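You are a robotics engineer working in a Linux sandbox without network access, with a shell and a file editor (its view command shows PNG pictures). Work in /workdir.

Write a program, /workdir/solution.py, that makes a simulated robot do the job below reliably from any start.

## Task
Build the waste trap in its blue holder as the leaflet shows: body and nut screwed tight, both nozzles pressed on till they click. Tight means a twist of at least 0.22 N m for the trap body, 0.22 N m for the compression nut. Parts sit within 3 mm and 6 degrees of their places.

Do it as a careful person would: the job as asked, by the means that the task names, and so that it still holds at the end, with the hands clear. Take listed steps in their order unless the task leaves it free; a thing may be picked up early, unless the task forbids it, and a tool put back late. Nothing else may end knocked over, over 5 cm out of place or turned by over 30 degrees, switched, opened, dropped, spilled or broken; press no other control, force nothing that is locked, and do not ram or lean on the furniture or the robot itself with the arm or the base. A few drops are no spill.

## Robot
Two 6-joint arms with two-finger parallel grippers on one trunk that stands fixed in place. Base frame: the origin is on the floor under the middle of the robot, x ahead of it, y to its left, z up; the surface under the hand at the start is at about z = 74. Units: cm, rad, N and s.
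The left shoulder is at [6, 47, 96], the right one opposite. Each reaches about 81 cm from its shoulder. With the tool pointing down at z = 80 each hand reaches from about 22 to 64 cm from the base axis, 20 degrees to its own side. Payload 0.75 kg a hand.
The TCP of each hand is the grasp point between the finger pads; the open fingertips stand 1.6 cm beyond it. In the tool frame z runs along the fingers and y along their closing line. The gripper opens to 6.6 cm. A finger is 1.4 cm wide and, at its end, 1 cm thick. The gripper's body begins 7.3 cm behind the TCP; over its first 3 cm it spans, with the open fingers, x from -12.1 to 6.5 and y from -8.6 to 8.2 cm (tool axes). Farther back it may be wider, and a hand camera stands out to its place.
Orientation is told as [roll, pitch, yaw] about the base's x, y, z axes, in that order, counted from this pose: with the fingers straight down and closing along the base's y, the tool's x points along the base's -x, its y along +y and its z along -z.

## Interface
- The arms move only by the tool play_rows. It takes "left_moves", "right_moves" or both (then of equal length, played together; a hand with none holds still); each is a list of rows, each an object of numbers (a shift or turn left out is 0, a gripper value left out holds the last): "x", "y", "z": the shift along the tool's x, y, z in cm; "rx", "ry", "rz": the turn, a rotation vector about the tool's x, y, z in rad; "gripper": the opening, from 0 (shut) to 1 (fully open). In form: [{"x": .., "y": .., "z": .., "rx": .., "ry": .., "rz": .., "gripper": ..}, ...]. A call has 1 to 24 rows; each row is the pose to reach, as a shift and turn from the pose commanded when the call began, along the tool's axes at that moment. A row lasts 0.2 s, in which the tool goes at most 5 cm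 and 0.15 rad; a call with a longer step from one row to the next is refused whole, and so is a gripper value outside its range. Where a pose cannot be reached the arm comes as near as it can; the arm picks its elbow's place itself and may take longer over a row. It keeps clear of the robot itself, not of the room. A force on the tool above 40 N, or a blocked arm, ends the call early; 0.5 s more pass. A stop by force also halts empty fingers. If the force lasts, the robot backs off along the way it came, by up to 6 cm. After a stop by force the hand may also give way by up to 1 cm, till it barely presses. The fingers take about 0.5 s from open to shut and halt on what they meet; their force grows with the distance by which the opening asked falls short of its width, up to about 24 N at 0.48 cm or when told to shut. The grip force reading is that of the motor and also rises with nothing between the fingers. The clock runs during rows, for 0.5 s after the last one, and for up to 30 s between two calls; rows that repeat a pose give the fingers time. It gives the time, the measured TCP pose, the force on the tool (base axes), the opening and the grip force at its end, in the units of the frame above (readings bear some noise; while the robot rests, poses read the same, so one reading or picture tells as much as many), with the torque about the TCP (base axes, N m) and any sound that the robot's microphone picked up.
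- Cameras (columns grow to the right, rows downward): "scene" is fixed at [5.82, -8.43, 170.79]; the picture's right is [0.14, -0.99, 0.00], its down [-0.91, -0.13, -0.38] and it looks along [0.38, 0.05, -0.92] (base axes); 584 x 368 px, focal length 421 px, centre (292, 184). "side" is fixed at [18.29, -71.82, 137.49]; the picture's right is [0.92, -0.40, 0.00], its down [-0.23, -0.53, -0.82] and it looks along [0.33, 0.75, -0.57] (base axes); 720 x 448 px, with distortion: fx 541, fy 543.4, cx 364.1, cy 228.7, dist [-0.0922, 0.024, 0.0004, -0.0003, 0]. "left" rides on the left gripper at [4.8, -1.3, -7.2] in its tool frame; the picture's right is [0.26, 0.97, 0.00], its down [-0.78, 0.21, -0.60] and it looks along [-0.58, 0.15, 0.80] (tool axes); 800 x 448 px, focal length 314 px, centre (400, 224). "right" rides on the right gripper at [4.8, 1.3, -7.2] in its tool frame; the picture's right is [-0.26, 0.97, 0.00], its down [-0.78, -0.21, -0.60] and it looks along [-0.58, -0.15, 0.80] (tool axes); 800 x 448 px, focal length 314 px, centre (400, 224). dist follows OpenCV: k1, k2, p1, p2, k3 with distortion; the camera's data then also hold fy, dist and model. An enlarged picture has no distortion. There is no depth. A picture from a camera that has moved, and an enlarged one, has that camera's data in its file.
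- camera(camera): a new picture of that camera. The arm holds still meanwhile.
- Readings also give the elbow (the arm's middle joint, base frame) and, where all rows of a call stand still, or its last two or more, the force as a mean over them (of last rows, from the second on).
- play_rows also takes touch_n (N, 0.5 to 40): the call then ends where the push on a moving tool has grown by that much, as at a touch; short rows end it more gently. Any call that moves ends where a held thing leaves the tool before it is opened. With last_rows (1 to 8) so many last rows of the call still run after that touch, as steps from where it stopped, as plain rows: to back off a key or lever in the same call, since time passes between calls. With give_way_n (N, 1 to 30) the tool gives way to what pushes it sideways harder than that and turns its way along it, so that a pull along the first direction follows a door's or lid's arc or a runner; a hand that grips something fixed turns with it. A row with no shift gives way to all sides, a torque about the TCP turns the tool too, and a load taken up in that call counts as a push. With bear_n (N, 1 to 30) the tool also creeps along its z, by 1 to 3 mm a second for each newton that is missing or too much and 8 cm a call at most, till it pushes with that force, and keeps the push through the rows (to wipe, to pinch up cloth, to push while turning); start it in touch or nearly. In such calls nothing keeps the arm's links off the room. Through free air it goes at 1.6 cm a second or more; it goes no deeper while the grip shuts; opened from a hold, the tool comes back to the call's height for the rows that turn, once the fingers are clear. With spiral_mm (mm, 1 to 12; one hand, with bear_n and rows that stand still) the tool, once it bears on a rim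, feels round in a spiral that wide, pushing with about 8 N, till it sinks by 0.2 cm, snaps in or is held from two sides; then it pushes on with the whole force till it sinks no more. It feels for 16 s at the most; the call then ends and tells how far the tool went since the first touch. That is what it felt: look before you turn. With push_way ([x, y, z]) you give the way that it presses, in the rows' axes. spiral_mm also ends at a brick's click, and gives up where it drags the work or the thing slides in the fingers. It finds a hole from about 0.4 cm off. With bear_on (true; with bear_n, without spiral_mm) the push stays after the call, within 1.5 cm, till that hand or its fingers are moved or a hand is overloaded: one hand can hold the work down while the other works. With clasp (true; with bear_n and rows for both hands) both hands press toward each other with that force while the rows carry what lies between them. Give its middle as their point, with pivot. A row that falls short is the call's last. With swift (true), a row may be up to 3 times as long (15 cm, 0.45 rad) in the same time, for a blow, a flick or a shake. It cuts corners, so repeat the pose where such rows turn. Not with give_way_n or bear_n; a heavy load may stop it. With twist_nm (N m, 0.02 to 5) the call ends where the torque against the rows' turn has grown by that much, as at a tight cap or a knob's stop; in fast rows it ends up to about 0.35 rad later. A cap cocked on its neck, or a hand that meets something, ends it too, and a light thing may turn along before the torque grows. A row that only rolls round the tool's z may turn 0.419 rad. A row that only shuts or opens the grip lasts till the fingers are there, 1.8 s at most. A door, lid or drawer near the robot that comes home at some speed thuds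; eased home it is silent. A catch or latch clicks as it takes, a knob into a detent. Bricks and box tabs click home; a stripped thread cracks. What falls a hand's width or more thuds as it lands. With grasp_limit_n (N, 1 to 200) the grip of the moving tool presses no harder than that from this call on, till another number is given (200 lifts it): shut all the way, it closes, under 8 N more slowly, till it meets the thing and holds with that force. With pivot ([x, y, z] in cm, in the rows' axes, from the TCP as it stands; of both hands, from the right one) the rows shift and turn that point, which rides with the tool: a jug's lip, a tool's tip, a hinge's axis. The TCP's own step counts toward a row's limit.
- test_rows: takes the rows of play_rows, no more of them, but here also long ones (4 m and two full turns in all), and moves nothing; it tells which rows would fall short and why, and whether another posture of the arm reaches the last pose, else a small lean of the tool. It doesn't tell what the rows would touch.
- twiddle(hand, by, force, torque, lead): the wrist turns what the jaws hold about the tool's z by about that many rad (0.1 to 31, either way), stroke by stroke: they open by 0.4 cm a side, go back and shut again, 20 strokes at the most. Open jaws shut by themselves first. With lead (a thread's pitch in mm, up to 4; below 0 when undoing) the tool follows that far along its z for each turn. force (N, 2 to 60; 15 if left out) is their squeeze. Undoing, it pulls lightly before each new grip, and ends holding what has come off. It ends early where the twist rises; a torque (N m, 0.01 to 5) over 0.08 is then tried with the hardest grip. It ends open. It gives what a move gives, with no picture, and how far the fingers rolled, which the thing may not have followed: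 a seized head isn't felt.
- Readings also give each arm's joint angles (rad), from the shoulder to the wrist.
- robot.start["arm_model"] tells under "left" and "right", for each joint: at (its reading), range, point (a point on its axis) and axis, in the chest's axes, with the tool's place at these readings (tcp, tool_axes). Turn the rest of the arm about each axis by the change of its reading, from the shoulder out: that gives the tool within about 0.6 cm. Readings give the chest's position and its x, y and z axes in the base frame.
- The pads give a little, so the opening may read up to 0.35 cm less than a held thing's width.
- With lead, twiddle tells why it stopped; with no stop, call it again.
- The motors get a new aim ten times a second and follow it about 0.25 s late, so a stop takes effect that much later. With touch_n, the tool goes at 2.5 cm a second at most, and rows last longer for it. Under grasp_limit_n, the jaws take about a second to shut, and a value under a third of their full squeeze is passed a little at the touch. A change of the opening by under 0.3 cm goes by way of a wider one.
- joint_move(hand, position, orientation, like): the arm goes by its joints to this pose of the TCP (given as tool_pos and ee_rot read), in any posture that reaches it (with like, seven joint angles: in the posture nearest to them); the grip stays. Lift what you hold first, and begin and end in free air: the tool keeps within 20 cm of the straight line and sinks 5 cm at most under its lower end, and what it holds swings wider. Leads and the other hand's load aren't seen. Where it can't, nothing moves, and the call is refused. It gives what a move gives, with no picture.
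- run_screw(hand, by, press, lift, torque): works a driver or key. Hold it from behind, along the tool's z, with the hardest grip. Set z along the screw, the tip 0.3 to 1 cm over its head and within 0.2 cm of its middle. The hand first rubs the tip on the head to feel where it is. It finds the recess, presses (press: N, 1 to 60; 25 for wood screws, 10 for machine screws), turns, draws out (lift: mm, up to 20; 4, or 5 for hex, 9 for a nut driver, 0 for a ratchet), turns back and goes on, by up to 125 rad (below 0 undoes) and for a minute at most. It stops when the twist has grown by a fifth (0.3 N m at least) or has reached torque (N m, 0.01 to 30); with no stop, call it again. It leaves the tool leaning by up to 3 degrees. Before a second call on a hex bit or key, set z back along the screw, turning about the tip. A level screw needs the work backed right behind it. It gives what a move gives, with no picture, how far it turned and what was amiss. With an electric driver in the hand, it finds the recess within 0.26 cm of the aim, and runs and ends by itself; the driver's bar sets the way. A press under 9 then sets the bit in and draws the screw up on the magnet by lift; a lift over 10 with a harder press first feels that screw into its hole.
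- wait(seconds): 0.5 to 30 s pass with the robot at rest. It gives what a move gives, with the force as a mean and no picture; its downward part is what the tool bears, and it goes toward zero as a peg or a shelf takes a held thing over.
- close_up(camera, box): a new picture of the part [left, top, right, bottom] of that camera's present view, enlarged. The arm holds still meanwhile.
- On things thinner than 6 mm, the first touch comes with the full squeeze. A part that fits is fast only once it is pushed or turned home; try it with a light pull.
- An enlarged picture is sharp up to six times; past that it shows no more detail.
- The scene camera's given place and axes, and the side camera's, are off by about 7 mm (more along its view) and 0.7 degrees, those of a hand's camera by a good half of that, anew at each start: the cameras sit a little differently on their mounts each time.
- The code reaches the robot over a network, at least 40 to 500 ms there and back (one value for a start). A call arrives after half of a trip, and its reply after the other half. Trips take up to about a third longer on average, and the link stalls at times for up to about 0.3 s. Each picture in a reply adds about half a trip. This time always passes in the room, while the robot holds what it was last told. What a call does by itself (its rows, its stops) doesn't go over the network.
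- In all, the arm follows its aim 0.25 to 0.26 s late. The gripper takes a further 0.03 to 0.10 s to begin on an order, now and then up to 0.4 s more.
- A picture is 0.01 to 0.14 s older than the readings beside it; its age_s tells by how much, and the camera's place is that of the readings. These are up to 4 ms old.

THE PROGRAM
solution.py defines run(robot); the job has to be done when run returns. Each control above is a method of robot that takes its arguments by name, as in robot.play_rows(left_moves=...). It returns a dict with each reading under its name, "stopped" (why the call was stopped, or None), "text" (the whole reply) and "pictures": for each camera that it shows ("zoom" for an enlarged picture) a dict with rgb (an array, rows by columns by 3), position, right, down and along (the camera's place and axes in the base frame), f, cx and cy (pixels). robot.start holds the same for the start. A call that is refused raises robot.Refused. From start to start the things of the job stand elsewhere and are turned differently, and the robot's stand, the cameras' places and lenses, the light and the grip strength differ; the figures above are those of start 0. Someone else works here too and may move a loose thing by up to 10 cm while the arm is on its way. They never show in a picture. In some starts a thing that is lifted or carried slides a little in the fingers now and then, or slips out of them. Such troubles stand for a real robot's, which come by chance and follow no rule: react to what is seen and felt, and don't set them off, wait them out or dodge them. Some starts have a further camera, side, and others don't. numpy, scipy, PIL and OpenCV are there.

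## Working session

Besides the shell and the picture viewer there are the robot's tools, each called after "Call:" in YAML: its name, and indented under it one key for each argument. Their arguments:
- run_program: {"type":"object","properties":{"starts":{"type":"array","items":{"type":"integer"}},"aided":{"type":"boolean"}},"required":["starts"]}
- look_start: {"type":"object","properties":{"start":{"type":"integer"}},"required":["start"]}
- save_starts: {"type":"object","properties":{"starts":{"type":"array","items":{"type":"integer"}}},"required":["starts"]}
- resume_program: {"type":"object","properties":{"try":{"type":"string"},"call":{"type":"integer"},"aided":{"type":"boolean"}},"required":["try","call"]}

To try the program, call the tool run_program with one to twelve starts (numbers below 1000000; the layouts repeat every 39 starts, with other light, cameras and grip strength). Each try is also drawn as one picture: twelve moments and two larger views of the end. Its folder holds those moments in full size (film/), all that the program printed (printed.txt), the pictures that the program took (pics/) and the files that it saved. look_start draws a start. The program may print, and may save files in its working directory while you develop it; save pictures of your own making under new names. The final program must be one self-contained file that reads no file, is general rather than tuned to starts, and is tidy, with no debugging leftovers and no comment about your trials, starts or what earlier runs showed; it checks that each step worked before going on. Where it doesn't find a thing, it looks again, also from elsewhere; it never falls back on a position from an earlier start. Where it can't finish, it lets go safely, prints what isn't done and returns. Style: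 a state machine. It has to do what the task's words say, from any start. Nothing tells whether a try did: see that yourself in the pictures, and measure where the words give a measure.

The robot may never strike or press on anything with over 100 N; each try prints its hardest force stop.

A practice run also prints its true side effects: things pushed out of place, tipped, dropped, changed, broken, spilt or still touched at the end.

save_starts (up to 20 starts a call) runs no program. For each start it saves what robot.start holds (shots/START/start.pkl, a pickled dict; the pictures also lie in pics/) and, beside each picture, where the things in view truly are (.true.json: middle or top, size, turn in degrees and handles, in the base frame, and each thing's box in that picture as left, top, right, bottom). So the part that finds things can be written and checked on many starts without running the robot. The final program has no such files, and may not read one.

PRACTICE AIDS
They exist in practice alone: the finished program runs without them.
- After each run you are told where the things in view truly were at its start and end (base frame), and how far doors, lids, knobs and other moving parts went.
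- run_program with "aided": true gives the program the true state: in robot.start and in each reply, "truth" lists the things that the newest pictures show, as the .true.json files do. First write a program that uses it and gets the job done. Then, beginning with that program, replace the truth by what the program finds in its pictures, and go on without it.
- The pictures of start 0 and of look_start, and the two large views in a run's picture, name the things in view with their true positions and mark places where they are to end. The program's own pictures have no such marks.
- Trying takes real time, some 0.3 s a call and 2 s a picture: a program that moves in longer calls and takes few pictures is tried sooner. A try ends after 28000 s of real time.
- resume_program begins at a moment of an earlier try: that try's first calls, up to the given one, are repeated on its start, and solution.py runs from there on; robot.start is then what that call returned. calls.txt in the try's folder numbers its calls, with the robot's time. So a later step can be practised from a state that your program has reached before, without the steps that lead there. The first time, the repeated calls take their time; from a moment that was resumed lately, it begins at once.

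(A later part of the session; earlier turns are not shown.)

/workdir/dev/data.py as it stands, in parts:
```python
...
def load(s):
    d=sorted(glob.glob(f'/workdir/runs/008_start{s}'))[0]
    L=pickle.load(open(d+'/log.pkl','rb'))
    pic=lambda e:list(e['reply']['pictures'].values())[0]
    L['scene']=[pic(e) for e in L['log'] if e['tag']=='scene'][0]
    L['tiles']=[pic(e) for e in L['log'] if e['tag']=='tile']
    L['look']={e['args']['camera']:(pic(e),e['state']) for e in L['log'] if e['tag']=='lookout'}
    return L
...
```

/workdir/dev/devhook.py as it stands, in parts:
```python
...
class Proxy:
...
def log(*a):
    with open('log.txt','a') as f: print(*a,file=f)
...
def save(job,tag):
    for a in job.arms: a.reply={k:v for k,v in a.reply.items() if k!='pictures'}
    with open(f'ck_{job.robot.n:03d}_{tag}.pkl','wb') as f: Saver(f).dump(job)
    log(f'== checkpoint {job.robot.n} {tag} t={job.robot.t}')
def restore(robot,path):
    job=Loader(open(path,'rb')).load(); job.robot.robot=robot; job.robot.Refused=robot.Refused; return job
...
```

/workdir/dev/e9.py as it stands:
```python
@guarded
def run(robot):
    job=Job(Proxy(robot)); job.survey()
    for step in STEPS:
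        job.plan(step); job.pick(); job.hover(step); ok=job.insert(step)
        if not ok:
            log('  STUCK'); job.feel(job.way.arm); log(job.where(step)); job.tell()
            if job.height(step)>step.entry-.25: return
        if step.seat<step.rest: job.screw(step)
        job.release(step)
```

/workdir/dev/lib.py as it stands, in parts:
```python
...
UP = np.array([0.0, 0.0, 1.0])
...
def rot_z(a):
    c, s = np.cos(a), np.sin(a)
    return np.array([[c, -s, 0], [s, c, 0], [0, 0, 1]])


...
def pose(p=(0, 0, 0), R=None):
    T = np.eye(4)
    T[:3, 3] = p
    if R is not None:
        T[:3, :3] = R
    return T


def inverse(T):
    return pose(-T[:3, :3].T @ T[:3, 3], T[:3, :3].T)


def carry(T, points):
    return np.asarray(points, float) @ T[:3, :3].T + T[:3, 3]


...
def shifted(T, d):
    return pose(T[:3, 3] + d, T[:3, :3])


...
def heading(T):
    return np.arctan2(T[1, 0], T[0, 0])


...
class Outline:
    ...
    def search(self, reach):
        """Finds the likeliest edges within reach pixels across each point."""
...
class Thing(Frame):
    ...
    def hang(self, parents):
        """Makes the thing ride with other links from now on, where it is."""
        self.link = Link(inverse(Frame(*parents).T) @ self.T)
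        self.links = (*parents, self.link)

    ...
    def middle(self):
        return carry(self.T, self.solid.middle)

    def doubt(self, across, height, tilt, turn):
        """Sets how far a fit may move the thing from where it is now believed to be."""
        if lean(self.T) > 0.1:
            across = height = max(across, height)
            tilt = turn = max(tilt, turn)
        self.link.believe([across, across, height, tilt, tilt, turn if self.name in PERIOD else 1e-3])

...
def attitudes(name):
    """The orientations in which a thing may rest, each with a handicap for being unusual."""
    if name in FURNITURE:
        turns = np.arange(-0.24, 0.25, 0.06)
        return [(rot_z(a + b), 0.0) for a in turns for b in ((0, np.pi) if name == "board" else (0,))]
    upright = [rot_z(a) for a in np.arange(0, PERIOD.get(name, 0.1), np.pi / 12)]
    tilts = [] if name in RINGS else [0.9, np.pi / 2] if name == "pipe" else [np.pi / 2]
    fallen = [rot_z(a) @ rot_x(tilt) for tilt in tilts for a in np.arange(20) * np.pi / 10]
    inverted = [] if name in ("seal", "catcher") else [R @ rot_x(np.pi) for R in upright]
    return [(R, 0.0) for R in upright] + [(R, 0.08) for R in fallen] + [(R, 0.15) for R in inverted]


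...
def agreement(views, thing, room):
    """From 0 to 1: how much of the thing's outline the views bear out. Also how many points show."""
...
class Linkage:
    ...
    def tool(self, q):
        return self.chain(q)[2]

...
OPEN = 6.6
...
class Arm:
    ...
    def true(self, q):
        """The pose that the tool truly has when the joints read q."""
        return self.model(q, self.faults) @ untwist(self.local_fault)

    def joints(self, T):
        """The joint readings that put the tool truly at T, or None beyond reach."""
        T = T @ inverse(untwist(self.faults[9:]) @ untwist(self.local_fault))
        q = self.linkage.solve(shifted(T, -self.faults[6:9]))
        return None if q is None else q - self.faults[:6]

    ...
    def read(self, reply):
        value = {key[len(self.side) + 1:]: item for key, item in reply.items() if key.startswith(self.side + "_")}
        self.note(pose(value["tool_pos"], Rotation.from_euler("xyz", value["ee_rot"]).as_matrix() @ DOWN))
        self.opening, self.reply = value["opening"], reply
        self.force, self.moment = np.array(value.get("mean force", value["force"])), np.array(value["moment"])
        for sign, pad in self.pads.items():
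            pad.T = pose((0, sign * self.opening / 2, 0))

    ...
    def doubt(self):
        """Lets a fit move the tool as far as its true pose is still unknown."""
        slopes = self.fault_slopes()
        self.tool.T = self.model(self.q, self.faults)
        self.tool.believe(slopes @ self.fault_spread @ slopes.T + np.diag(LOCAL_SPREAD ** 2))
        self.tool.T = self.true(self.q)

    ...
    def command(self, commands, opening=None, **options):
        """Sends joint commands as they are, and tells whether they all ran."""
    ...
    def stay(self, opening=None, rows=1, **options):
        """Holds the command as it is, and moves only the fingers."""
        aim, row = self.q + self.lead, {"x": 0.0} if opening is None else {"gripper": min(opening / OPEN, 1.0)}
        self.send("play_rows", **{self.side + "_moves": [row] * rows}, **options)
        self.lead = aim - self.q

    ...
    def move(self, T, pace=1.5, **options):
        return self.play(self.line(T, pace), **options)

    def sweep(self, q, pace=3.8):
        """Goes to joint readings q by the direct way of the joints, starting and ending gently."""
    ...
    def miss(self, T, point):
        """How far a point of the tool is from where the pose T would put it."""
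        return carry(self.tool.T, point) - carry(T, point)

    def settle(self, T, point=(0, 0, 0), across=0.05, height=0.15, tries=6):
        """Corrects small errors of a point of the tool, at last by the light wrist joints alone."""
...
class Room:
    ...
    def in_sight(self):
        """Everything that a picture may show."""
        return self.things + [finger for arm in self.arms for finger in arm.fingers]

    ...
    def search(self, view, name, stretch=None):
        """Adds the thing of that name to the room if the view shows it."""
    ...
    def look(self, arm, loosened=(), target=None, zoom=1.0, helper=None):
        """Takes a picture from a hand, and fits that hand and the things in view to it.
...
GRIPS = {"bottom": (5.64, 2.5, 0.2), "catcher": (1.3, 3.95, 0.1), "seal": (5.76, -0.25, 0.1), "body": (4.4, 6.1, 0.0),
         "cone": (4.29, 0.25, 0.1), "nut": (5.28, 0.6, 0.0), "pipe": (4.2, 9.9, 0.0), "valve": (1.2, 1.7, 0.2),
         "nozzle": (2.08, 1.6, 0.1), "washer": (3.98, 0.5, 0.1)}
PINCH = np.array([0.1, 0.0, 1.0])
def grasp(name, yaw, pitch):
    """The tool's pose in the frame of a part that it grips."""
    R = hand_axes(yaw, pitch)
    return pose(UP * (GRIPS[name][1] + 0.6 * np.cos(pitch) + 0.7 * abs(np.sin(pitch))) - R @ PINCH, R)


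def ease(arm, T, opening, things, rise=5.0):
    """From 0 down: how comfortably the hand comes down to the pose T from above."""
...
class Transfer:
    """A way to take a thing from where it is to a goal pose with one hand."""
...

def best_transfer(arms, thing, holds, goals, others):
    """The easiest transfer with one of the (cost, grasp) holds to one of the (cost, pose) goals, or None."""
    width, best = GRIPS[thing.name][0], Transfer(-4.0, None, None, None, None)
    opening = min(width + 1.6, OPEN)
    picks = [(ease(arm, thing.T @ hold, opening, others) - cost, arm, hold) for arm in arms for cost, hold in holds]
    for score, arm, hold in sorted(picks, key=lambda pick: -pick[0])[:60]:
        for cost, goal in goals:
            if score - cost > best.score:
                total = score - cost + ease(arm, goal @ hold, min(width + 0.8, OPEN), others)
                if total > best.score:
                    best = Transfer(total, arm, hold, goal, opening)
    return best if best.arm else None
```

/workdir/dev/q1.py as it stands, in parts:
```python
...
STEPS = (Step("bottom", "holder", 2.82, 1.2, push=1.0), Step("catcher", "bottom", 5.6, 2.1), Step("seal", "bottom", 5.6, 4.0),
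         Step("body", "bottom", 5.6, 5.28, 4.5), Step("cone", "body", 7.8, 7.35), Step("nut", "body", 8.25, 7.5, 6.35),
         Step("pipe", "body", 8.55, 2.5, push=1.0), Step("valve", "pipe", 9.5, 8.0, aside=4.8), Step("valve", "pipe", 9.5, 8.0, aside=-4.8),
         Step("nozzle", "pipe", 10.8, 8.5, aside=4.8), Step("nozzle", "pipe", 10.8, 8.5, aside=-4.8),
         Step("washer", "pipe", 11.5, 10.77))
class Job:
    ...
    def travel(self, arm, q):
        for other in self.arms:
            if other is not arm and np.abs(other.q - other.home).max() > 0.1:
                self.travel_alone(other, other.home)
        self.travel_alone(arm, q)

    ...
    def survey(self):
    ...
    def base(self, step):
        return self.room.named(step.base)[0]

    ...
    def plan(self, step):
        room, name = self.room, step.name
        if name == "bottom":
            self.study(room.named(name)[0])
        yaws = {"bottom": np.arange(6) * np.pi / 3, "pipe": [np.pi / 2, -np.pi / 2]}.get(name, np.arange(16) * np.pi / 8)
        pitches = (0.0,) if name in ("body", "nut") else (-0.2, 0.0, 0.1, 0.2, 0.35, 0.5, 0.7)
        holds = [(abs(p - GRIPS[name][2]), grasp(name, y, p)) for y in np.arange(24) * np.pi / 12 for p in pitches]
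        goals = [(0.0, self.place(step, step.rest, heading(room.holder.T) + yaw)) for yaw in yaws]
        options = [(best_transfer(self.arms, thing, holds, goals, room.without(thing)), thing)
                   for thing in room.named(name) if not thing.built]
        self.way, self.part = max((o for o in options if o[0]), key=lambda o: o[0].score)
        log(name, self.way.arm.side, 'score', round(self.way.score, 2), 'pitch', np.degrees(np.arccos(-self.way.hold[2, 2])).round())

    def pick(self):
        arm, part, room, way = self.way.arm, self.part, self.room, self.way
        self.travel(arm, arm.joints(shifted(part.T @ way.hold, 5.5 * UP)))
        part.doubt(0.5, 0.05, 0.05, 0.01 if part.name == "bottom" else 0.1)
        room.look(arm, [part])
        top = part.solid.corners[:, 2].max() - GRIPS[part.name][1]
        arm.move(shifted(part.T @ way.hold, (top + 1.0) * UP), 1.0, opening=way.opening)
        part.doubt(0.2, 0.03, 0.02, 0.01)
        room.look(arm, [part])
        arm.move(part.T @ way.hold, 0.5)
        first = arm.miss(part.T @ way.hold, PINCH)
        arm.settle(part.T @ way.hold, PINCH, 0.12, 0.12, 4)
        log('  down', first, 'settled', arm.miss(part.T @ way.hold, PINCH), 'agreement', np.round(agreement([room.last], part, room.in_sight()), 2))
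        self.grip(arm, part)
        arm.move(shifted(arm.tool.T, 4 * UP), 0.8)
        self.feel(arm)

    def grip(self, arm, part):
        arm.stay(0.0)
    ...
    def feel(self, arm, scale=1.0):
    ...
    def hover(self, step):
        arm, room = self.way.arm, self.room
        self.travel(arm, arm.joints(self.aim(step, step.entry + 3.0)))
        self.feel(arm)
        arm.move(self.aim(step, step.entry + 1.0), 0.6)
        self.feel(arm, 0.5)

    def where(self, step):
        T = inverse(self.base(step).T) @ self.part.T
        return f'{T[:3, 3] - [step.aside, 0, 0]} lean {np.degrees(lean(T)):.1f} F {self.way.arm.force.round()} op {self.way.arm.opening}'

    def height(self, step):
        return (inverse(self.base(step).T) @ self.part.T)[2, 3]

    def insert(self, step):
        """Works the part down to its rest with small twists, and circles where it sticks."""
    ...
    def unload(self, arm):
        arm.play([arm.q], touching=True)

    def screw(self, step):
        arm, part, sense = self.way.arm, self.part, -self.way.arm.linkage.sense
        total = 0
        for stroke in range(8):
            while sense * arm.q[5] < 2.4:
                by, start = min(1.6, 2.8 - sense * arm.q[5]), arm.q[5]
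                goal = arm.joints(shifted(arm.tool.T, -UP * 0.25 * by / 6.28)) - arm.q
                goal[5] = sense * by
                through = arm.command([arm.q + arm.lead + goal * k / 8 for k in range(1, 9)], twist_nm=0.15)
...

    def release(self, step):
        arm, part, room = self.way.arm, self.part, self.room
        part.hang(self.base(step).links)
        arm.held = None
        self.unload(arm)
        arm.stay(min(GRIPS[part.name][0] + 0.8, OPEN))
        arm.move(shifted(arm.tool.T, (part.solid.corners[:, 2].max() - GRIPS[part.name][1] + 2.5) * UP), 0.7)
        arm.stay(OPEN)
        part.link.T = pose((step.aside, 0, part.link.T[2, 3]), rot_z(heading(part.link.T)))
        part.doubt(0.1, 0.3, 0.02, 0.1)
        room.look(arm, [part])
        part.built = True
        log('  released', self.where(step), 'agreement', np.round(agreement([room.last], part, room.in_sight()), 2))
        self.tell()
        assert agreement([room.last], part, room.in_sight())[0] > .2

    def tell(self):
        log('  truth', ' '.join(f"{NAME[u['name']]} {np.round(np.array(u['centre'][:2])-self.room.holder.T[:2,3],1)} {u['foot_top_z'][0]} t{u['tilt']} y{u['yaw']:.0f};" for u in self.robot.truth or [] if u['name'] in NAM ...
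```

```bash
cd /workdir; cat > /tmp/b.py <<'E'
import json,glob,numpy as np
for s in range(25):
    t=json.load(open(glob.glob(f'shots/{s}/pics/*scene.true.json')[0]))
    t=t if isinstance(t,list) else t.get('things',t)
    d={}
    for u in t: d.setdefault(u['name'],[]).append(u)
    def c(n): return np.array(d[n][0]['centre']) if n in d else np.zeros(3)
    def reach(n): return [round(min(np.hypot(u['centre'][0]-6,u['centre'][1]-47),np.hypot(u['centre'][0]-6,u['centre'][1]+47))) for u in d.get(n,[])]
    print(s,'board',c('parts board')[:2],d['parts board'][0]['yaw'],'seal',(c('large seal')-c('parts board')).round(1), ' '.join(f"{n.split()[-1]}{reach(n)}" for n in ['trap bottom', 'crumb catcher', 'large seal','trap body', 'cone washer', 'compression nut','inlet pipe', 'check valve', 'hose nozzle', 'inlet washer']))
E
python3 /tmp/b.py
```

```text
0 board [58.5 -4. ] -90.0 seal [ 0.  15.   0.3] bottom[61] catcher[38] seal[64] body[47] washer[62] nut[52] pipe[51] valve[58, 46] nozzle[59, 43] washer[42]Traceback (most recent call last):
  File "/tmp/b.py", line 9, in <module>
    print(s,'board',c('parts board')[:2],d['parts board'][0]['yaw'],'seal',(c('large seal')-c('parts board')).round(1), ' '.join(f"{n.split()[-1]}{reach(n)}" for n in ['trap bottom', 'crumb catcher', 'large seal','trap body', 'cone washer', 'compression nut','inlet pipe', 'check valve', 'hose nozzle', 'inlet washer']))
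                                         ~^^^^^^^^^^^^^^^
KeyError: 'parts board'
```

```bash
cd /workdir; cat > /tmp/b.py <<'E'
import json,glob,numpy as np
for s in range(25):
    d={}
    for f in sorted(glob.glob(f'shots/{s}/pics/*.true.json')):
        t=json.load(open(f)); t=t if isinstance(t,list) else t.get('things',t)
        for u in t:
            if not any(np.allclose(u['centre'],v['centre']) for v in d.get(u['name'],[])): d.setdefault(u['name'],[]).append(u)
    def c(n): return np.array(d[n][0]['centre']) if n in d else np.zeros(3)
    def reach(n): return [round(min(np.hypot(u['centre'][0]-6,u['centre'][1]-47),np.hypot(u['centre'][0]-6,u['centre'][1]+47))) for u in d.get(n,[])]
    print(s,'board',c('parts board')[:2],d['parts board'][0]['yaw'] if 'parts board' in d else None,'seal',(c('large seal')-c('parts board')).round(1), ' '.join(f"{n.split()[-1][:4]}{reach(n)}" for n in ['trap bottom', 'crumb catcher', 'large seal','trap body', 'cone washer', 'compression nut','inlet pipe', 'check valve', 'hose nozzle', 'inlet washer']))
E
python3 /tmp/b.py
```

```text
0 board [58.5 -4. ] -90.0 seal [ 0.  15.   0.3] bott[61] catc[38] seal[64] body[47] wash[62] nut[52] pipe[51] valv[58, 46] nozz[59, 43] wash[42]
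1 board [0. 0.] None seal [53.8 20.  75.8] bott[37] catc[45] seal[55] body[49] wash[65] nut[43] pipe[63] valv[62, 54] nozz[56, 34] wash[49]
2 board [0. 0.] None seal [58.5  6.  75.8] bott[43] catc[49] seal[67] body[57] wash[61] nut[49] pipe[52] valv[48, 54] nozz[51, 37] wash[39]
3 board [0. 0.] None seal [58.5  6.  75.8] bott[50] catc[58] seal[67] body[46] wash[69] nut[37] pipe[58] valv[63, 58] nozz[44, 45] wash[51]
4 board [0. 0.] None seal [53.5 16.  75.8] bott[33] catc[46] seal[57] body[43] wash[67] nut[55] pipe[61] valv[51, 41] nozz[43, 34] wash[48]
5 board [52.8 -1.6] -90.0 seal [ 0.  15.   0.3] bott[46] catc[58] seal[58] body[45] wash[67] nut[42] pipe[57] valv[56, 35] nozz[53, 48] wash[46]
6 board [58.5  8.3] -93.0 seal [ 0.7 15.   0.3] bott[48] catc[52] seal[58] body[40] wash[65] nut[56] pipe[71] valv[53, 59] nozz[46, 47] wash[49]
7 board [0. 0.] None seal [63.7 32.2 75.8] bott[39] catc[46] seal[60] body[54] wash[63] nut[56] pipe[66] valv[44, 48] nozz[57, 41] wash[67]
8 board [0. 0.] None seal [59.1 10.  75.8] bott[55] catc[36] seal[65] body[46] wash[62] nut[49] pipe[64] valv[42, 54] nozz[45, 43] wash[50]
9 board [57.4  6.7] -87.0 seal [-0.7 14.9  0.3] bott[40] catc[45] seal[57] body[46] wash[55] nut[46] pipe[61] valv[44, 47] nozz[67, 51] wash[63]
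10 board [0. 0.] None seal [58.5 21.  75.8] bott[43] catc[39] seal[59] body[48] wash[65] nut[50] pipe[68] valv[60, 40] nozz[44, 51] wash[55]
11 board [0. 0.] None seal [57.9 10.4 75.8] bott[55] catc[43] seal[64] body[54] wash[62] nut[49] pipe[56] valv[47, 36] nozz[43, 38] wash[48]
12 board [0. 0.] None seal [60.3 23.4 75.8] bott[44] catc[34] seal[59] body[56] wash[70] nut[50] pipe[63] valv[49, 55] nozz[64, 44] wash[71]
13 board [0. 0.] None seal [53.5 26.  75.8] bott[40] catc[35] seal[52] body[29] wash[62] nut[52] pipe[60] valv[55, 45] nozz[59, 52] wash[44]
14 board [63.3  8.7] -90.0 seal [ 0.  15.   0.3] bott[62] catc[56] seal[62] body[48] wash[70] nut[49] pipe[67] valv[43, 46] nozz[58, 54] wash[41]
15 board [53.5  1. ] -90.0 seal [ 0.  15.   0.3] bott[41] catc[49] seal[57] body[46] wash[50] nut[42] pipe[48] valv[58, 50] nozz[45, 47] wash[57]
16 board [0. 0.] None seal [59.  11.8 75.8] bott[44] catc[40] seal[64] body[53] wash[53] nut[53] pipe[65] valv[44, 52] nozz[60, 42] wash[47]
17 board [0. 0.] None seal [58.5 11.  75.8] bott[40] catc[43] seal[64] body[51] wash[48] nut[43] pipe[72] valv[41, 36] nozz[47, 46] wash[61]
18 board [53.5  6. ] -90.0 seal [ 0.  15.   0.3] bott[31] catc[38] seal[54] body[47] wash[46] nut[49] pipe[59] valv[42, 50] nozz[56, 49] wash[40]
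19 board [0. 0.] None seal [61.7 12.1 75.8] bott[48] catc[41] seal[66] body[54] wash[45] nut[37] pipe[52] valv[47, 46] nozz[63, 50] wash[59]
20 board [0. 0.] None seal [53.5  6.1 75.8] bott[49] catc[40] seal[63] body[53] wash[69] nut[40] pipe[54] valv[39, 46] nozz[33, 32] wash[63]
21 board [58.5 -4. ] -90.0 seal [ 0.  15.   0.3] bott[51] catc[57] seal[64] body[48] wash[44] nut[42] pipe[62] valv[68, 44] nozz[46, 64] wash[71]
22 board [53.5 11. ] -90.0 seal [ 0.  15.   0.3] bott[46] catc[46] seal[52] body[35] wash[66] nut[56] pipe[50] valv[55, 51] nozz[30, 39] wash[60]
23 board [53.6 11.2] -90.0 seal [ 0.  15.   0.3] bott[52] catc[33] seal[52] body[40] wash[55] nut[51] pipe[71] valv[37, 61] nozz[42, 56] wash[51]
24 board [0. 0.] None seal [53.5 11.  75.8] bott[37] catc[48] seal[60] body[48] wash[64] nut[46] pipe[40] valv[58, 46] nozz[48, 40] wash[55]
```

```bash
cd /workdir; cat /tmp/j.py | head -40; ls runs | head -60 | tr '\n' ' '; python3 - <<'E'
import json,glob
t=json.load(open('/workdir/shots/0/pics/000_scene.true.json')) if glob.glob('/workdir/shots/0/pics/000_scene.true.json') else None
print(glob.glob('/workdir/shots/0/pics/*'))
print(type(t), (t.keys() if isinstance(t,dict) else len(t)))
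E
```

```text
import sys,pickle,time; sys.path.insert(0,'/workdir/dev')
from tr import *; from data import load; from mont import mont; from viz import draw
np.set_printoptions(linewidth=200,suppress=True,precision=2)
ims=[]
for s in map(int,sys.argv[1:]):
    L=load(s); T=all_truth(L); t0=time.time()
    hub=min([t for t in T if t['name']=='white jet'],key=lambda t:t['centre'][1])['centre']; H=np.array([hub[0]+7.8,hub[1]-33.4,74])
    pic=mosaic(L['scene'],L['tiles']); l=Link(camera_pose(pic),[.7]*3+[.012]*3); cam=Frame(l)
    v=View(pic,cam,MAT_COLOUR/mat_colour(pic,cam,spread_points((33,-14),(55,18),.7)))
    room=[]; out=f'{s}: '
    m,h=find(v,'holder',(26,-25),(60,25),room); room.append(h); c=h.T[:2,3]; off=h.T[:3,3]-H; out+=f'holder {m:.2f} {off[:2]} '
    for n in 'board leaflet pipe body bottom nut nozzle nozzle catcher seal cone washer valve valve'.split():
        lo,hi=(c+[-14,-40],c+[29,40]) if n!='leaflet' else (c+[24,-20],c+[46,20])
        m,t=find(v,n,lo,hi,room)
        if m<.45 and SHAPES[n].pieces[0].paint==WHITE and n!='leaflet':
            m2,t2=find(v,n,lo,hi,[r for r in room if r.name!='leaflet'],14); out+=f'[{m:.2f}>{m2:.2f}]'
            if m2>m: m,t=m2,t2
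        if t is None: out+=f'{n} NONE '; continue
        room.append(t); out+=f'{n[:3]} {m:.2f}'
        if n!='leaflet':
            tt=[u for u in T if NAME.get(u['name'])==n]
            if tt:
                u=min(tt,key=lambda u:np.linalg.norm(u['centre']-t.middle+off)); e=t.middle-off-u['centre']
                out+=f'/{np.linalg.norm(e):.1f}'+('!!' if np.linalg.norm(e)>1.2 else '')
                if abs(np.degrees(lean(t.T))-u['tilt'])>5: out+=f"(T{np.degrees(lean(t.T)):.0f}vs{u['tilt']})"
        out+=' '
    print(out,f'{time.time()-t0:.0f}s',flush=True)
    im=draw(v,room,spacing=4); px=v.project(np.array([(c[0]+a,c[1]+b,74) for a in(-16,50) for b in(-40,40)])); lo=px.min(0).clip(0).astype(int); hi=px.max(0).astype(int)
    im=im[lo[1]:hi[1],lo[0]:hi[0]]; im=np.rot90(im).copy() if im.shape[0]>im.shape[1] else im; cv2.imwrite(f'/tmp/det{s}.png',cv2.resize(im,None,fx=760/im.shape[1],fy=760/im.shape[1],interpolation=cv2.INTER_AREA))
001_start0 003_start8 004_start8 005_start8 007_start8 008_start0 008_start1 008_start12 008_start14 008_start15 008_start19 008_start20 008_start21 008_start22 008_start23 008_start6 008_start9 009_start1 009_start14 010_start1 010_start14 010_start9 011_start19 011_start2 012_start19 012_start3 013_start19 014_start19 014_start2 014_start3 014_start9 015_start19 016_start19 016_start3 017_start19 017_start3 018_start19 019_start19 019_start3 019_start4 ['/workdir/shots/0/pics/000_scene.png', '/workdir/shots/0/pics/000_left.json', '/workdir/shots/0/pics/000_left.png', '/workdir/shots/0/pics/000_side.true.json', '/workdir/shots/0/pics/000_scene.json', '/workdir/shots/0/pics/000_scene.true.json', '/workdir/shots/0/pics/000_right.true.json', '/workdir/shots/0/pics/000_right.png', '/workdir/shots/0/pics/000_left.true.json', '/workdir/shots/0/pics/000_side.json',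 '/workdir/shots/0/pics/000_right.json', '/workdir/shots/0/pics/000_side.png']
<class 'dict'> dict_keys(['time_s', 'things'])
```

```bash
cd /workdir; cat > /tmp/b2.py <<'E'
import json,glob,numpy as np
for s in range(25):
    d={}
    for f in sorted(glob.glob(f'shots/{s}/pics/*.true.json')):
        t=json.load(open(f))['things']
        for u in t:
            if not any(np.allclose(u['centre'],v['centre']) for v in d.get(u['name'],[])): d.setdefault(u['name'],[]).append(u)
    if 'white jet' in d:
        hub=min(d['white jet'],key=lambda t:t['centre'][1])['centre']; H=np.array([hub[0]+7.8,hub[1]-33.4])
    elif 'cloth rail' in d: H=np.array(d['cloth rail'][0]['centre'][:2])-[-2,-39]
    else: H=np.zeros(2)
    print(s,H.round(1),round(min(np.hypot(H[0]-6,H[1]-47),np.hypot(H[0]-6,H[1]+47)),1),end=' | ')
E
python3 /tmp/b2.py
```

```text
0 [41.5 -4. ] 55.8 | 1 [36.5  1. ] 55.2 | 2 [41.5 -9. ] 52.0 | 3 [41.5 -9. ] 52.0 | 4 [36.5  1. ] 55.2 | 5 [36.5  1. ] 55.2 | 6 [41.5  6. ] 54.2 | 7 [46.5 11. ] 54.2 | 8 [41.5 -4. ] 55.8 | 9 [41.5  6. ] 54.2 | 10 [41.5  6. ] 54.2 | 11 [41.5 -4. ] 55.8 | 12 [41.5  6. ] 54.2 | 13 [36.5 11. ] 47.2 | 14 [46.5 11. ] 54.2 | 15 [36.5  1. ] 55.2 | 16 [41.5  1. ] 58.1 | 17 [41.5 -4. ] 55.8 | 18 [36.5  6. ] 51.1 | 19 [41.5  1. ] 58.1 | 20 [36.5 -9. ] 48.7 | 21 [41.5 -4. ] 55.8 | 22 [36.5 11. ] 47.2 | 23 [36.5 11. ] 47.2 | 24 [36.5 -4. ] 52.7 | 
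```

```bash
cd /workdir/dev; python3 - <<'E'
import re
s=open('p5_find.py').read()
s=s.replace('''        return [(rot_z(a + b), 0.0) for a in turns for b in ((0, np.pi) if name == "board" else (0,))]
''','''        return [(rot_z(a + b), 0.03 * b) for a in turns for b in ((0, np.pi) if name == "board" else (0,))]
''')
open('p5_find.py','w').write(s)
s=open('q1.py').read()
s=s.replace('''        pitches = (0.0,) if name in ("body", "nut") else (-0.2, 0.0, 0.1, 0.2, 0.35, 0.5, 0.7)
''','''        pitches = (-0.2, 0.0, 0.1, 0.2, 0.35, 0.5, 0.7)
''')
a=s.index('    def screw(self, step):'); b=s.index('    def release(self, step):')
s=s[:a]+'''    def coaxial(self, arm, roll, rise=0.0):
        """The tool pose that grips the part along its axis with the last joint at that angle."""
        T = shifted(self.part.T @ grasp(self.part.name, 0, 0), rise * UP)
        T = pose(carry(T, (PINCH[0], 0, 0)), T[:3, :3])
        q = arm.joints(T)
        return None if q is None else arm.true(np.r_[q[:5], roll])

    def screw(self, step):
        part, room = self.part, self.room
        arm = min(self.arms, key=lambda arm: np.linalg.norm(part.middle - arm.linkage.shoulder))
        sense, total = -arm.linkage.sense, 0
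        self.way.arm = arm
        top = part.solid.corners[:, 2].max() - GRIPS[part.name][1]
        self.travel(arm, arm.joints(self.coaxial(arm, -sense * 2.6, top + 0.5)))
        for stroke in range(8):
            arm.sweep(np.r_[arm.q[:5], -sense * 2.6])
            part.doubt(0.05, 0.15, 0.01, 0.2)
            room.look(arm, [part])
            log('  seen', self.where(step), 'yaw', np.degrees(heading(part.T)).round(), np.round(agreement([room.last], part, room.in_sight()), 2))
            self.tell()
            T = self.coaxial(arm, -sense * 2.6)
            arm.settle(T, (0, 0, 0), 0.1, 0.2, 4)
            self.way.hold = inverse(part.T) @ T
            self.grip(arm, part)
            arm.move(shifted(arm.tool.T, -0.3 * UP), touching=True)
            while sense * arm.q[5] < 2.4:
                by, start = min(1.6, 2.8 - sense * arm.q[5]), arm.q[5]
                goal = arm.joints(shifted(arm.tool.T, -UP * 0.25 * by / 6.28)) - arm.q
                goal[5] = sense * by
                through = arm.command([arm.q + arm.lead + goal * k / 8 for k in range(1, 9)], twist_nm=0.15)
                total += sense * (arm.q[5] - start)
                log(f'  turned {total:.2f}', self.where(step), 'M', arm.moment, 'lead', (arm.lead * 1e3).round())
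                if not through:
                    for k in range(8):
                        arm.command([arm.q + arm.lead + sense * 0.03 * np.eye(6)[5]] * 3)
                        log(f'    more q6 {sense * arm.q[5]:.3f}', 'M', arm.moment, 'lead', (arm.lead * 1e3).round())
                        if abs(arm.moment[2]) > 0.4:
                            return
                    break
            self.unload(arm)
            part.hang(self.base(step).links)
            arm.held = None
            arm.stay(OPEN)
            part.link.T = pose((0, 0, part.link.T[2, 3]), rot_z(heading(part.link.T)))

'''+s[b:]
s=s.replace("        assert agreement([room.last], part, room.in_sight())[0] > .2\n","")
s=s.replace("'settled', arm.miss(part.T @ way.hold, PINCH), 'agreement', np.round(agreement([room.last], part, room.in_sight()), 2))","'settled', arm.miss(part.T @ way.hold, PINCH))")
s=s.replace('''        room.look(arm, [part])
        top = part.solid.corners''','''        view = room.look(arm, [part])
        merit = agreement([view], part, room.in_sight())
        log('  above', np.round(merit, 2))
        if merit[0] < 0.2:
            room.things.remove(part)
            found = room.search(view, part.name, part.middle[:2] + np.array([[-13], [13]]))
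            log('  RELOCATED', found and found.middle)
            return False
        top = part.solid.corners''')
s=s.replace('''        arm.move(shifted(arm.tool.T, 4 * UP), 0.8)
        self.feel(arm)
''','''        arm.move(shifted(arm.tool.T, 4 * UP), 0.8)
        self.feel(arm)
        return True
''')
open('q1.py','w').write(s)
open('e9.py','w').write('''@guarded
def run(robot):
    if RESUME: job=restore(robot,RESUME)
    else: job=Job(Proxy(robot)); job.survey()
    for k,step in enumerate(STEPS):
        if k<job.index: continue
        job.plan(step)
        if not job.pick(): job.plan(step); job.pick()
        job.hover(step); ok=job.insert(step)
        if not ok:
            log('  STUCK'); job.feel(job.way.arm); log(job.where(step)); job.tell()
            if job.height(step)>step.entry-.25: return
        job.release(step)
        if step.seat<step.rest:
            save(job,step.name+'_on'); job.screw(step); job.release(step)
        job.index=k+1; save(job,step.name)
RESUME=None
''')
E
cat mk.sh; sh mk.sh; cat lib.py q1.py devhook.py e9.py > ../solution.py; python3 -c "import ast;ast.parse(open('/workdir/solution.py').read())"
```

```text
#!/bin/bash
cd /workdir/dev; cat p[0-9]*.py > lib.py
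```

Call:
run_program:
  starts: [3,18]
  aided: true

```text
start 3: the program ran to its end; ended at 206 s after 90 calls; force stops 0; side effects: none; picture: runs/020_start3/film.png
truly, at the start (base frame, cm): trap bottom middle [33.7, -4.9, 76.8], turned -118.0 degrees; crumb catcher middle [46.5, 5.5, 76.5], turned 73.0 degrees; large seal middle [58.5, 6.0, 75.8], turned -90.0 degrees; cone washer middle [65.0, -11.6, 74.4], turned -104.0 degrees; inlet pipe middle [60.2, -27.2, 80.5], turned 32.0 degrees; check valve middle [52.5, 4.0, 75.4], turned -174.0 degrees; check valve middle [49.7, -9.4, 75.4], turned 55.0 degrees; inlet washer middle [33.7, 3.8, 74.6], turned 84.0 degrees; trap body middle [35.6, 12.1, 77.9], turned -160.0 degrees; compression nut middle [34.1, -23.3, 75.1], turned -146.0 degrees; hose nozzle middle [46.6, -31.0, 76.2], turned 16.0 degrees; hose nozzle middle [43.2, -22.4, 76.2], turned -22.0 degrees; white jet middle [33.7, 24.4, 74.6], turned -90.0 degrees; hub nut middle [40.0, 25.0, 74.9], turned -90.0 degrees; white jet middle [33.7, 29.1, 74.6], turned -90.0 degrees; bearing washer middle [48.0, 25.8, 75.7], turned -90.0 degrees
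truly, at the end (base frame, cm): trap bottom middle [41.5, -9.0, 78.0], turned -150.0 degrees; crumb catcher middle [41.6, -9.1, 79.8], turned 49.0 degrees; large seal middle [41.6, -9.1, 79.5], turned -111.0 degrees; cone washer middle [65.0, -11.6, 74.4], turned -104.0 degrees; inlet pipe middle [60.2, -27.2, 80.5], turned 32.0 degrees; check valve middle [52.5, 4.0, 75.4], turned -174.0 degrees; check valve middle [49.7, -9.4, 75.4], turned 55.0 degrees; inlet washer middle [33.7, 3.8, 74.6], turned 84.0 degrees; trap body middle [35.6, 12.1, 77.9], turned -160.0 degrees; compression nut middle [34.1, -23.3, 75.1], turned -146.0 degrees; hose nozzle middle [46.6, -31.0, 76.2], turned 16.0 degrees; hose nozzle middle [43.2, -22.4, 76.2], turned -22.0 degrees; parts board middle [58.5, -9.0, 75.5], turned -90.0 degrees; hub nut middle [40.0, 25.0, 74.9], turned -90.0 degrees; white jet middle [33.7, 24.4, 74.6], turned -90.0 degrees; bearing washer middle [48.0, 25.8, 75.7], turned -90.0 degrees

start 18: the program ran to its end; ended at 274 s after 112 calls; force stops 0; side effects: none; picture: runs/020_start18/film.png
truly, at the start (base frame, cm): trap bottom middle [30.4, 28.3, 76.8], turned 131.0 degrees; crumb catcher middle [40.1, 30.7, 76.5], turned -155.0 degrees; large seal middle [53.5, 21.0, 75.8], turned -90.0 degrees; cone washer middle [30.2, -8.0, 74.4], turned -29.0 degrees; inlet pipe middle [45.9, -3.8, 79.7], turned -112.0 degrees; check valve middle [34.6, -15.8, 75.4], turned -118.0 degrees; check valve middle [46.6, -18.6, 75.4], turned 67.0 degrees; inlet washer middle [33.9, 18.9, 74.6], turned -156.0 degrees; trap body middle [49.9, 31.5, 77.9], turned 146.0 degrees; compression nut middle [28.8, 3.5, 75.1], turned -10.0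 degrees; hose nozzle middle [45.7, 7.0, 76.2], turned 47.0 degrees; hose nozzle middle [37.9, -10.4, 76.2], turned -118.0 degrees; parts board middle [53.5, 6.0, 75.5], turned -90.0 degrees; cloth rail middle [34.9, -32.7, 74.7], turned -90.0 degrees; hub nut middle [35.0, 40.0, 74.9], turned -90.0 degrees; white jet middle [28.7, 39.4, 74.6], turned -90.0 degrees
truly, at the end (base frame, cm): trap bottom middle [46.6, 16.2, 76.8], turned 1.0 degrees; crumb catcher middle [36.3, 6.2, 77.7], turned -177.0 degrees; large seal middle [36.6, 6.3, 77.0], turned -90.0 degrees; cone washer middle [30.2, -8.0, 74.4], turned -29.0 degrees; inlet pipe middle [45.9, -3.8, 79.7], turned -112.0 degrees; check valve middle [34.6, -15.8, 75.4], turned -118.0 degrees; check valve middle [46.6, -18.6, 75.4], turned 67.0 degrees; inlet washer middle [32.9, 19.7, 74.6], turned -146.0 degrees; trap body middle [35.8, 7.8, 81.2], turned 116.0 degrees; compression nut middle [28.8, 3.5, 75.1], turned -10.0 degrees; hose nozzle middle [45.7, 7.0, 76.2], turned 47.0 degrees; hose nozzle middle [37.9, -10.4, 76.2], turned -118.0 degrees; parts board middle [53.5, 6.0, 75.5], turned -90.0 degrees; drip dish middle [33.5, -55.5, 75.8], turned -90.0 degrees; leaflet middle [71.4, 1.2, 87.3], turned -99.0 degrees; hub nut middle [35.0, 40.0, 74.9], turned -90.0 degrees
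```

```bash
cd /workdir; tail -12 runs/020_start3/log.txt; echo; head -40 runs/020_start18/log.txt | cut -c1-260
```

```text
Traceback (most recent call last):
  File "solution.py", line 1594, in run
    try: f(robot)
         ~^^^^^^^
  File "solution.py", line 1603, in run
    job.plan(step)
    ~~~~~~~~^^^^^^
  File "solution.py", line 1376, in plan
    self.way, self.part = max((o for o in options if o[0]), key=lambda o: o[0].score)
                          ~~~^^^^^^^^^^^^^^^^^^^^^^^^^^^^^^^^^^^^^^^^^^^^^^^^^^^^^^^^
ValueError: max() iterable argument is empty


  look 14 left tool moved [ 0.15 -0.21 -0.07] [0.7 0.  0.3]  1.9s
  hex [(np.float64(0.43), 41), (np.float64(0.44), 50), (np.float64(0.44), 60), (np.float64(0.43), 11), (np.float64(0.43), 21), (np.float64(0.43), 30)] was 41 truth [41.0]
bottom left score -0.09 pitch 11.0
  look 17 left tool moved [-0.2  -0.18  0.12] [ 0.8  0.4 -0.1]  2.3s
  above [  0.46 311.  ]
  look 19 left tool moved [-0.02  0.   -0.01] [ 0.1  0.1 -0. ]  0.6s
  down [-0.13  0.09 -0.01] settled [-0.08 -0.08  0.04]
  gripped 5.53 of 5.64 33.2 [-0.07 -0.1   0.05]
  look 24 left tool moved [-0.01 -0.02 -0.03] [ 0.  0. -0.] bottom[-0.1  -0.04  0.07] 0.9s
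  in hand moved [-0.23  0.03  0.03] [-0.1 -0.1  0.1] opening 5.53 agreement [  0.39 354.  ]
   [25] play_rows: stopped in row 15 (left hand): the held thing left the tool | 
  look 27 left tool moved [ 0.23 -0.21  0.06] [0.1 0.1 0.1] bottom[-0.36 -0.06 -0.07] 1.8s
  in hand moved [-0. -0.  0.] [ 0.  0. -0.] opening 0.01 agreement [  0. 190.]
  look 29 left tool moved [ 0.   -0.02 -0.02] [0. 0. 0.]  0.8s
  in hand moved [0. 0. 0.] [ 0.  0. -0.] opening 0.01 agreement [  0. 190.]
  insert 0 [0.18 0.11 2.09] lean 0.0 F [-3.  5. -3.] op 0.01
  insert 0 [0.02 0.18 1.1 ] lean 0.3 F [-2.  4. -4.] op 0.01
  look 36 left tool moved [-0.03 -0.    0.01] [-0.  -0.1  0. ]  0.9s
  released [ 0.   -0.    1.12] lean 0.0 F [-3.  4. -1.] op 6.49 agreement [  0. 300.]
  truth 
== checkpoint 36 bottom t=100.4
catcher left score -0.32 pitch 6.0
  look 38 left tool moved [-0.11  0.16  0.04] [-0.2  0.   0.1]  1.7s
  above [  0.47 224.  ]
  look 40 left tool moved [ 0.03  0.   -0.04] [ 0.1  0.  -0.1]  0.6s
  down [-0.05  0.08 -0.15] settled [ 0.06 -0.07 -0.02]
  gripped 1.15 of 1.3 32.7 [ 0.06 -0.1  -0.03]
  look 46 left tool moved [-0.05  0.01  0.04] [-0.1 -0.1  0. ]  0.8s
  in hand moved [-0.06  0.01  0.  ] [-0.1 -0.   0. ] opening 1.15 agreement [  0.37 252.  ]
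  look 49 left tool moved [-0.03 -0.01  0.01] [ 0.2 -0.1  0. ]  2.3s
  in hand moved [-0.01  0.    0.02] [ 0.1  0.4 -0. ] opening 1.15 agreement [  0.39 249.  ]
  look 51 left tool moved [-0.03 -0.01 -0.02] [ 0. -0. -0.]  0.9s
  in hand moved [-0.  0.  0.] [-0.  0.  0.] opening 1.15 agreement [  0.4 248. ]
  insert 0 [ 0.08 -0.1   4.97] lean 0.3 F [-1.  1.  2.] op 1.15
  insert 0 [ 0.18 -0.1   3.88] lean 0.6 F [ 2. -2.  2.] op 1.15
  insert 0 [0.26 0.05 2.94] lean 0.4 F [ 3. -4.  2.] op 1.15
  insert 0 [0.08 0.01 2.01] lean 0.3 F [ 3. -3.  3.] op 1.15
  look 60 left tool moved [ 0.   -0.01 -0.01] [0.  0.1 0. ]  1.0s
  released [-0.    0.01  2.03] lean 0.1 F [-5.  6. -2.] op 6.56 agreement [  0.04 140.  ]
  truth catcher [ 0.1 -0.1] 75.2 t0 y-177;
```

```bash
cd /workdir/dev; python3 - <<'E'
s=open('p9_plan.py').read()
a=s.index('def best_transfer(')
s=s[:a]+'''def best_transfer(arms, thing, holds, goals, others):
    """The easiest transfer with one of the (cost, grasp) holds to one of the (cost, pose) goals, or None."""
    width, best, known = GRIPS[thing.name][0], Transfer(-4.0, None, None, None, None), {}
    opening = min(width + 1.6, OPEN)
    picks = [(ease(arm, thing.T @ hold, opening, others) - cost, arm, hold) for arm in arms for cost, hold in holds]
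    for score, arm, hold in sorted(picks, key=lambda pick: -pick[0]):
        for cost, goal in goals:
            if score - cost > best.score:
                key = arm, ((goal @ hold).round(2) + 0.0).tobytes()
                if key not in known:
                    known[key] = ease(arm, goal @ hold, min(width + 0.8, OPEN), others)
                if score - cost + known[key] > best.score:
                    best = Transfer(score - cost + known[key], arm, hold, goal, opening)
    return best if best.arm else None


'''
open('p9_plan.py','w').write(s)
s=open('q1.py').read()
s=s.replace("np.arange(16) * np.pi / 8)","np.arange(24) * np.pi / 12)")
open('q1.py','w').write(s)
E
ls ../runs/020_start3/*.pkl; sh mk.sh; cat lib.py q1.py devhook.py e9.py > ../solution.py; echo "RESUME='/workdir/runs/020_start3/ck_090_seal.pkl'" >> ../solution.py
```

```text
../runs/020_start3/ck_034_bottom.pkl
../runs/020_start3/ck_065_catcher.pkl
../runs/020_start3/ck_090_seal.pkl
```

Call:
resume_program:
  try: "020_start3"
  call: 90
  aided: true

```text
start 3: the program ran to its end; ended at 418 s after 100 calls; force stops 0; side effects: tp cone is still touched; picture: runs/021_start3/film.png
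truly, at the start (base frame, cm): trap bottom middle [33.7, -4.9, 76.8], turned -118.0 degrees; crumb catcher middle [46.5, 5.5, 76.5], turned 73.0 degrees; large seal middle [58.5, 6.0, 75.8], turned -90.0 degrees; cone washer middle [65.0, -11.6, 74.4], turned -104.0 degrees; inlet pipe middle [60.2, -27.2, 80.5], turned 32.0 degrees; check valve middle [52.5, 4.0, 75.4], turned -174.0 degrees; check valve middle [49.7, -9.4, 75.4], turned 55.0 degrees; inlet washer middle [33.7, 3.8, 74.6], turned 84.0 degrees; trap body middle [35.6, 12.1, 77.9], turned -160.0 degrees; compression nut middle [34.1, -23.3, 75.1], turned -146.0 degrees; hose nozzle middle [46.6, -31.0, 76.2], turned 16.0 degrees; hose nozzle middle [43.2, -22.4, 76.2], turned -22.0 degrees; white jet middle [33.7, 24.4, 74.6], turned -90.0 degrees; hub nut middle [40.0, 25.0, 74.9], turned -90.0 degrees; white jet middle [33.7, 29.1, 74.6], turned -90.0 degrees; bearing washer middle [48.0, 25.8, 75.7], turned -90.0 degrees
truly, at the end (base frame, cm): trap bottom middle [41.6, -8.9, 78.1], turned -149.0 degrees; crumb catcher middle [41.7, -8.8, 79.9], turned 53.0 degrees; large seal middle [41.7, -8.9, 79.6], turned -106.0 degrees; cone washer middle [42.1, -8.6, 87.6], turned -27.0 degrees; inlet pipe middle [60.2, -27.2, 80.5], turned 32.0 degrees; check valve middle [52.5, 4.0, 75.4], turned -174.0 degrees; check valve middle [49.7, -9.4, 75.4], turned 55.0 degrees; inlet washer middle [33.7, 3.8, 74.6], turned 84.0 degrees; trap body middle [43.4, -8.6, 83.6], turned 7.0 degrees; compression nut middle [34.1, -23.3, 75.1], turned -146.0 degrees; hose nozzle middle [46.6, -31.0, 76.2], turned 16.0 degrees; hose nozzle middle [43.2, -22.4, 76.2], turned -22.0 degrees; parts board middle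 [58.5, -9.0, 75.5], turned -90.0 degrees; orange jet middle [33.7, 38.5, 74.8], turned -90.0 degrees; orange jet middle [33.7, 33.8, 74.8], turned -90.0 degrees; drain valve middle [40.0, 37.0, 75.1], turned -90.0 degrees
```

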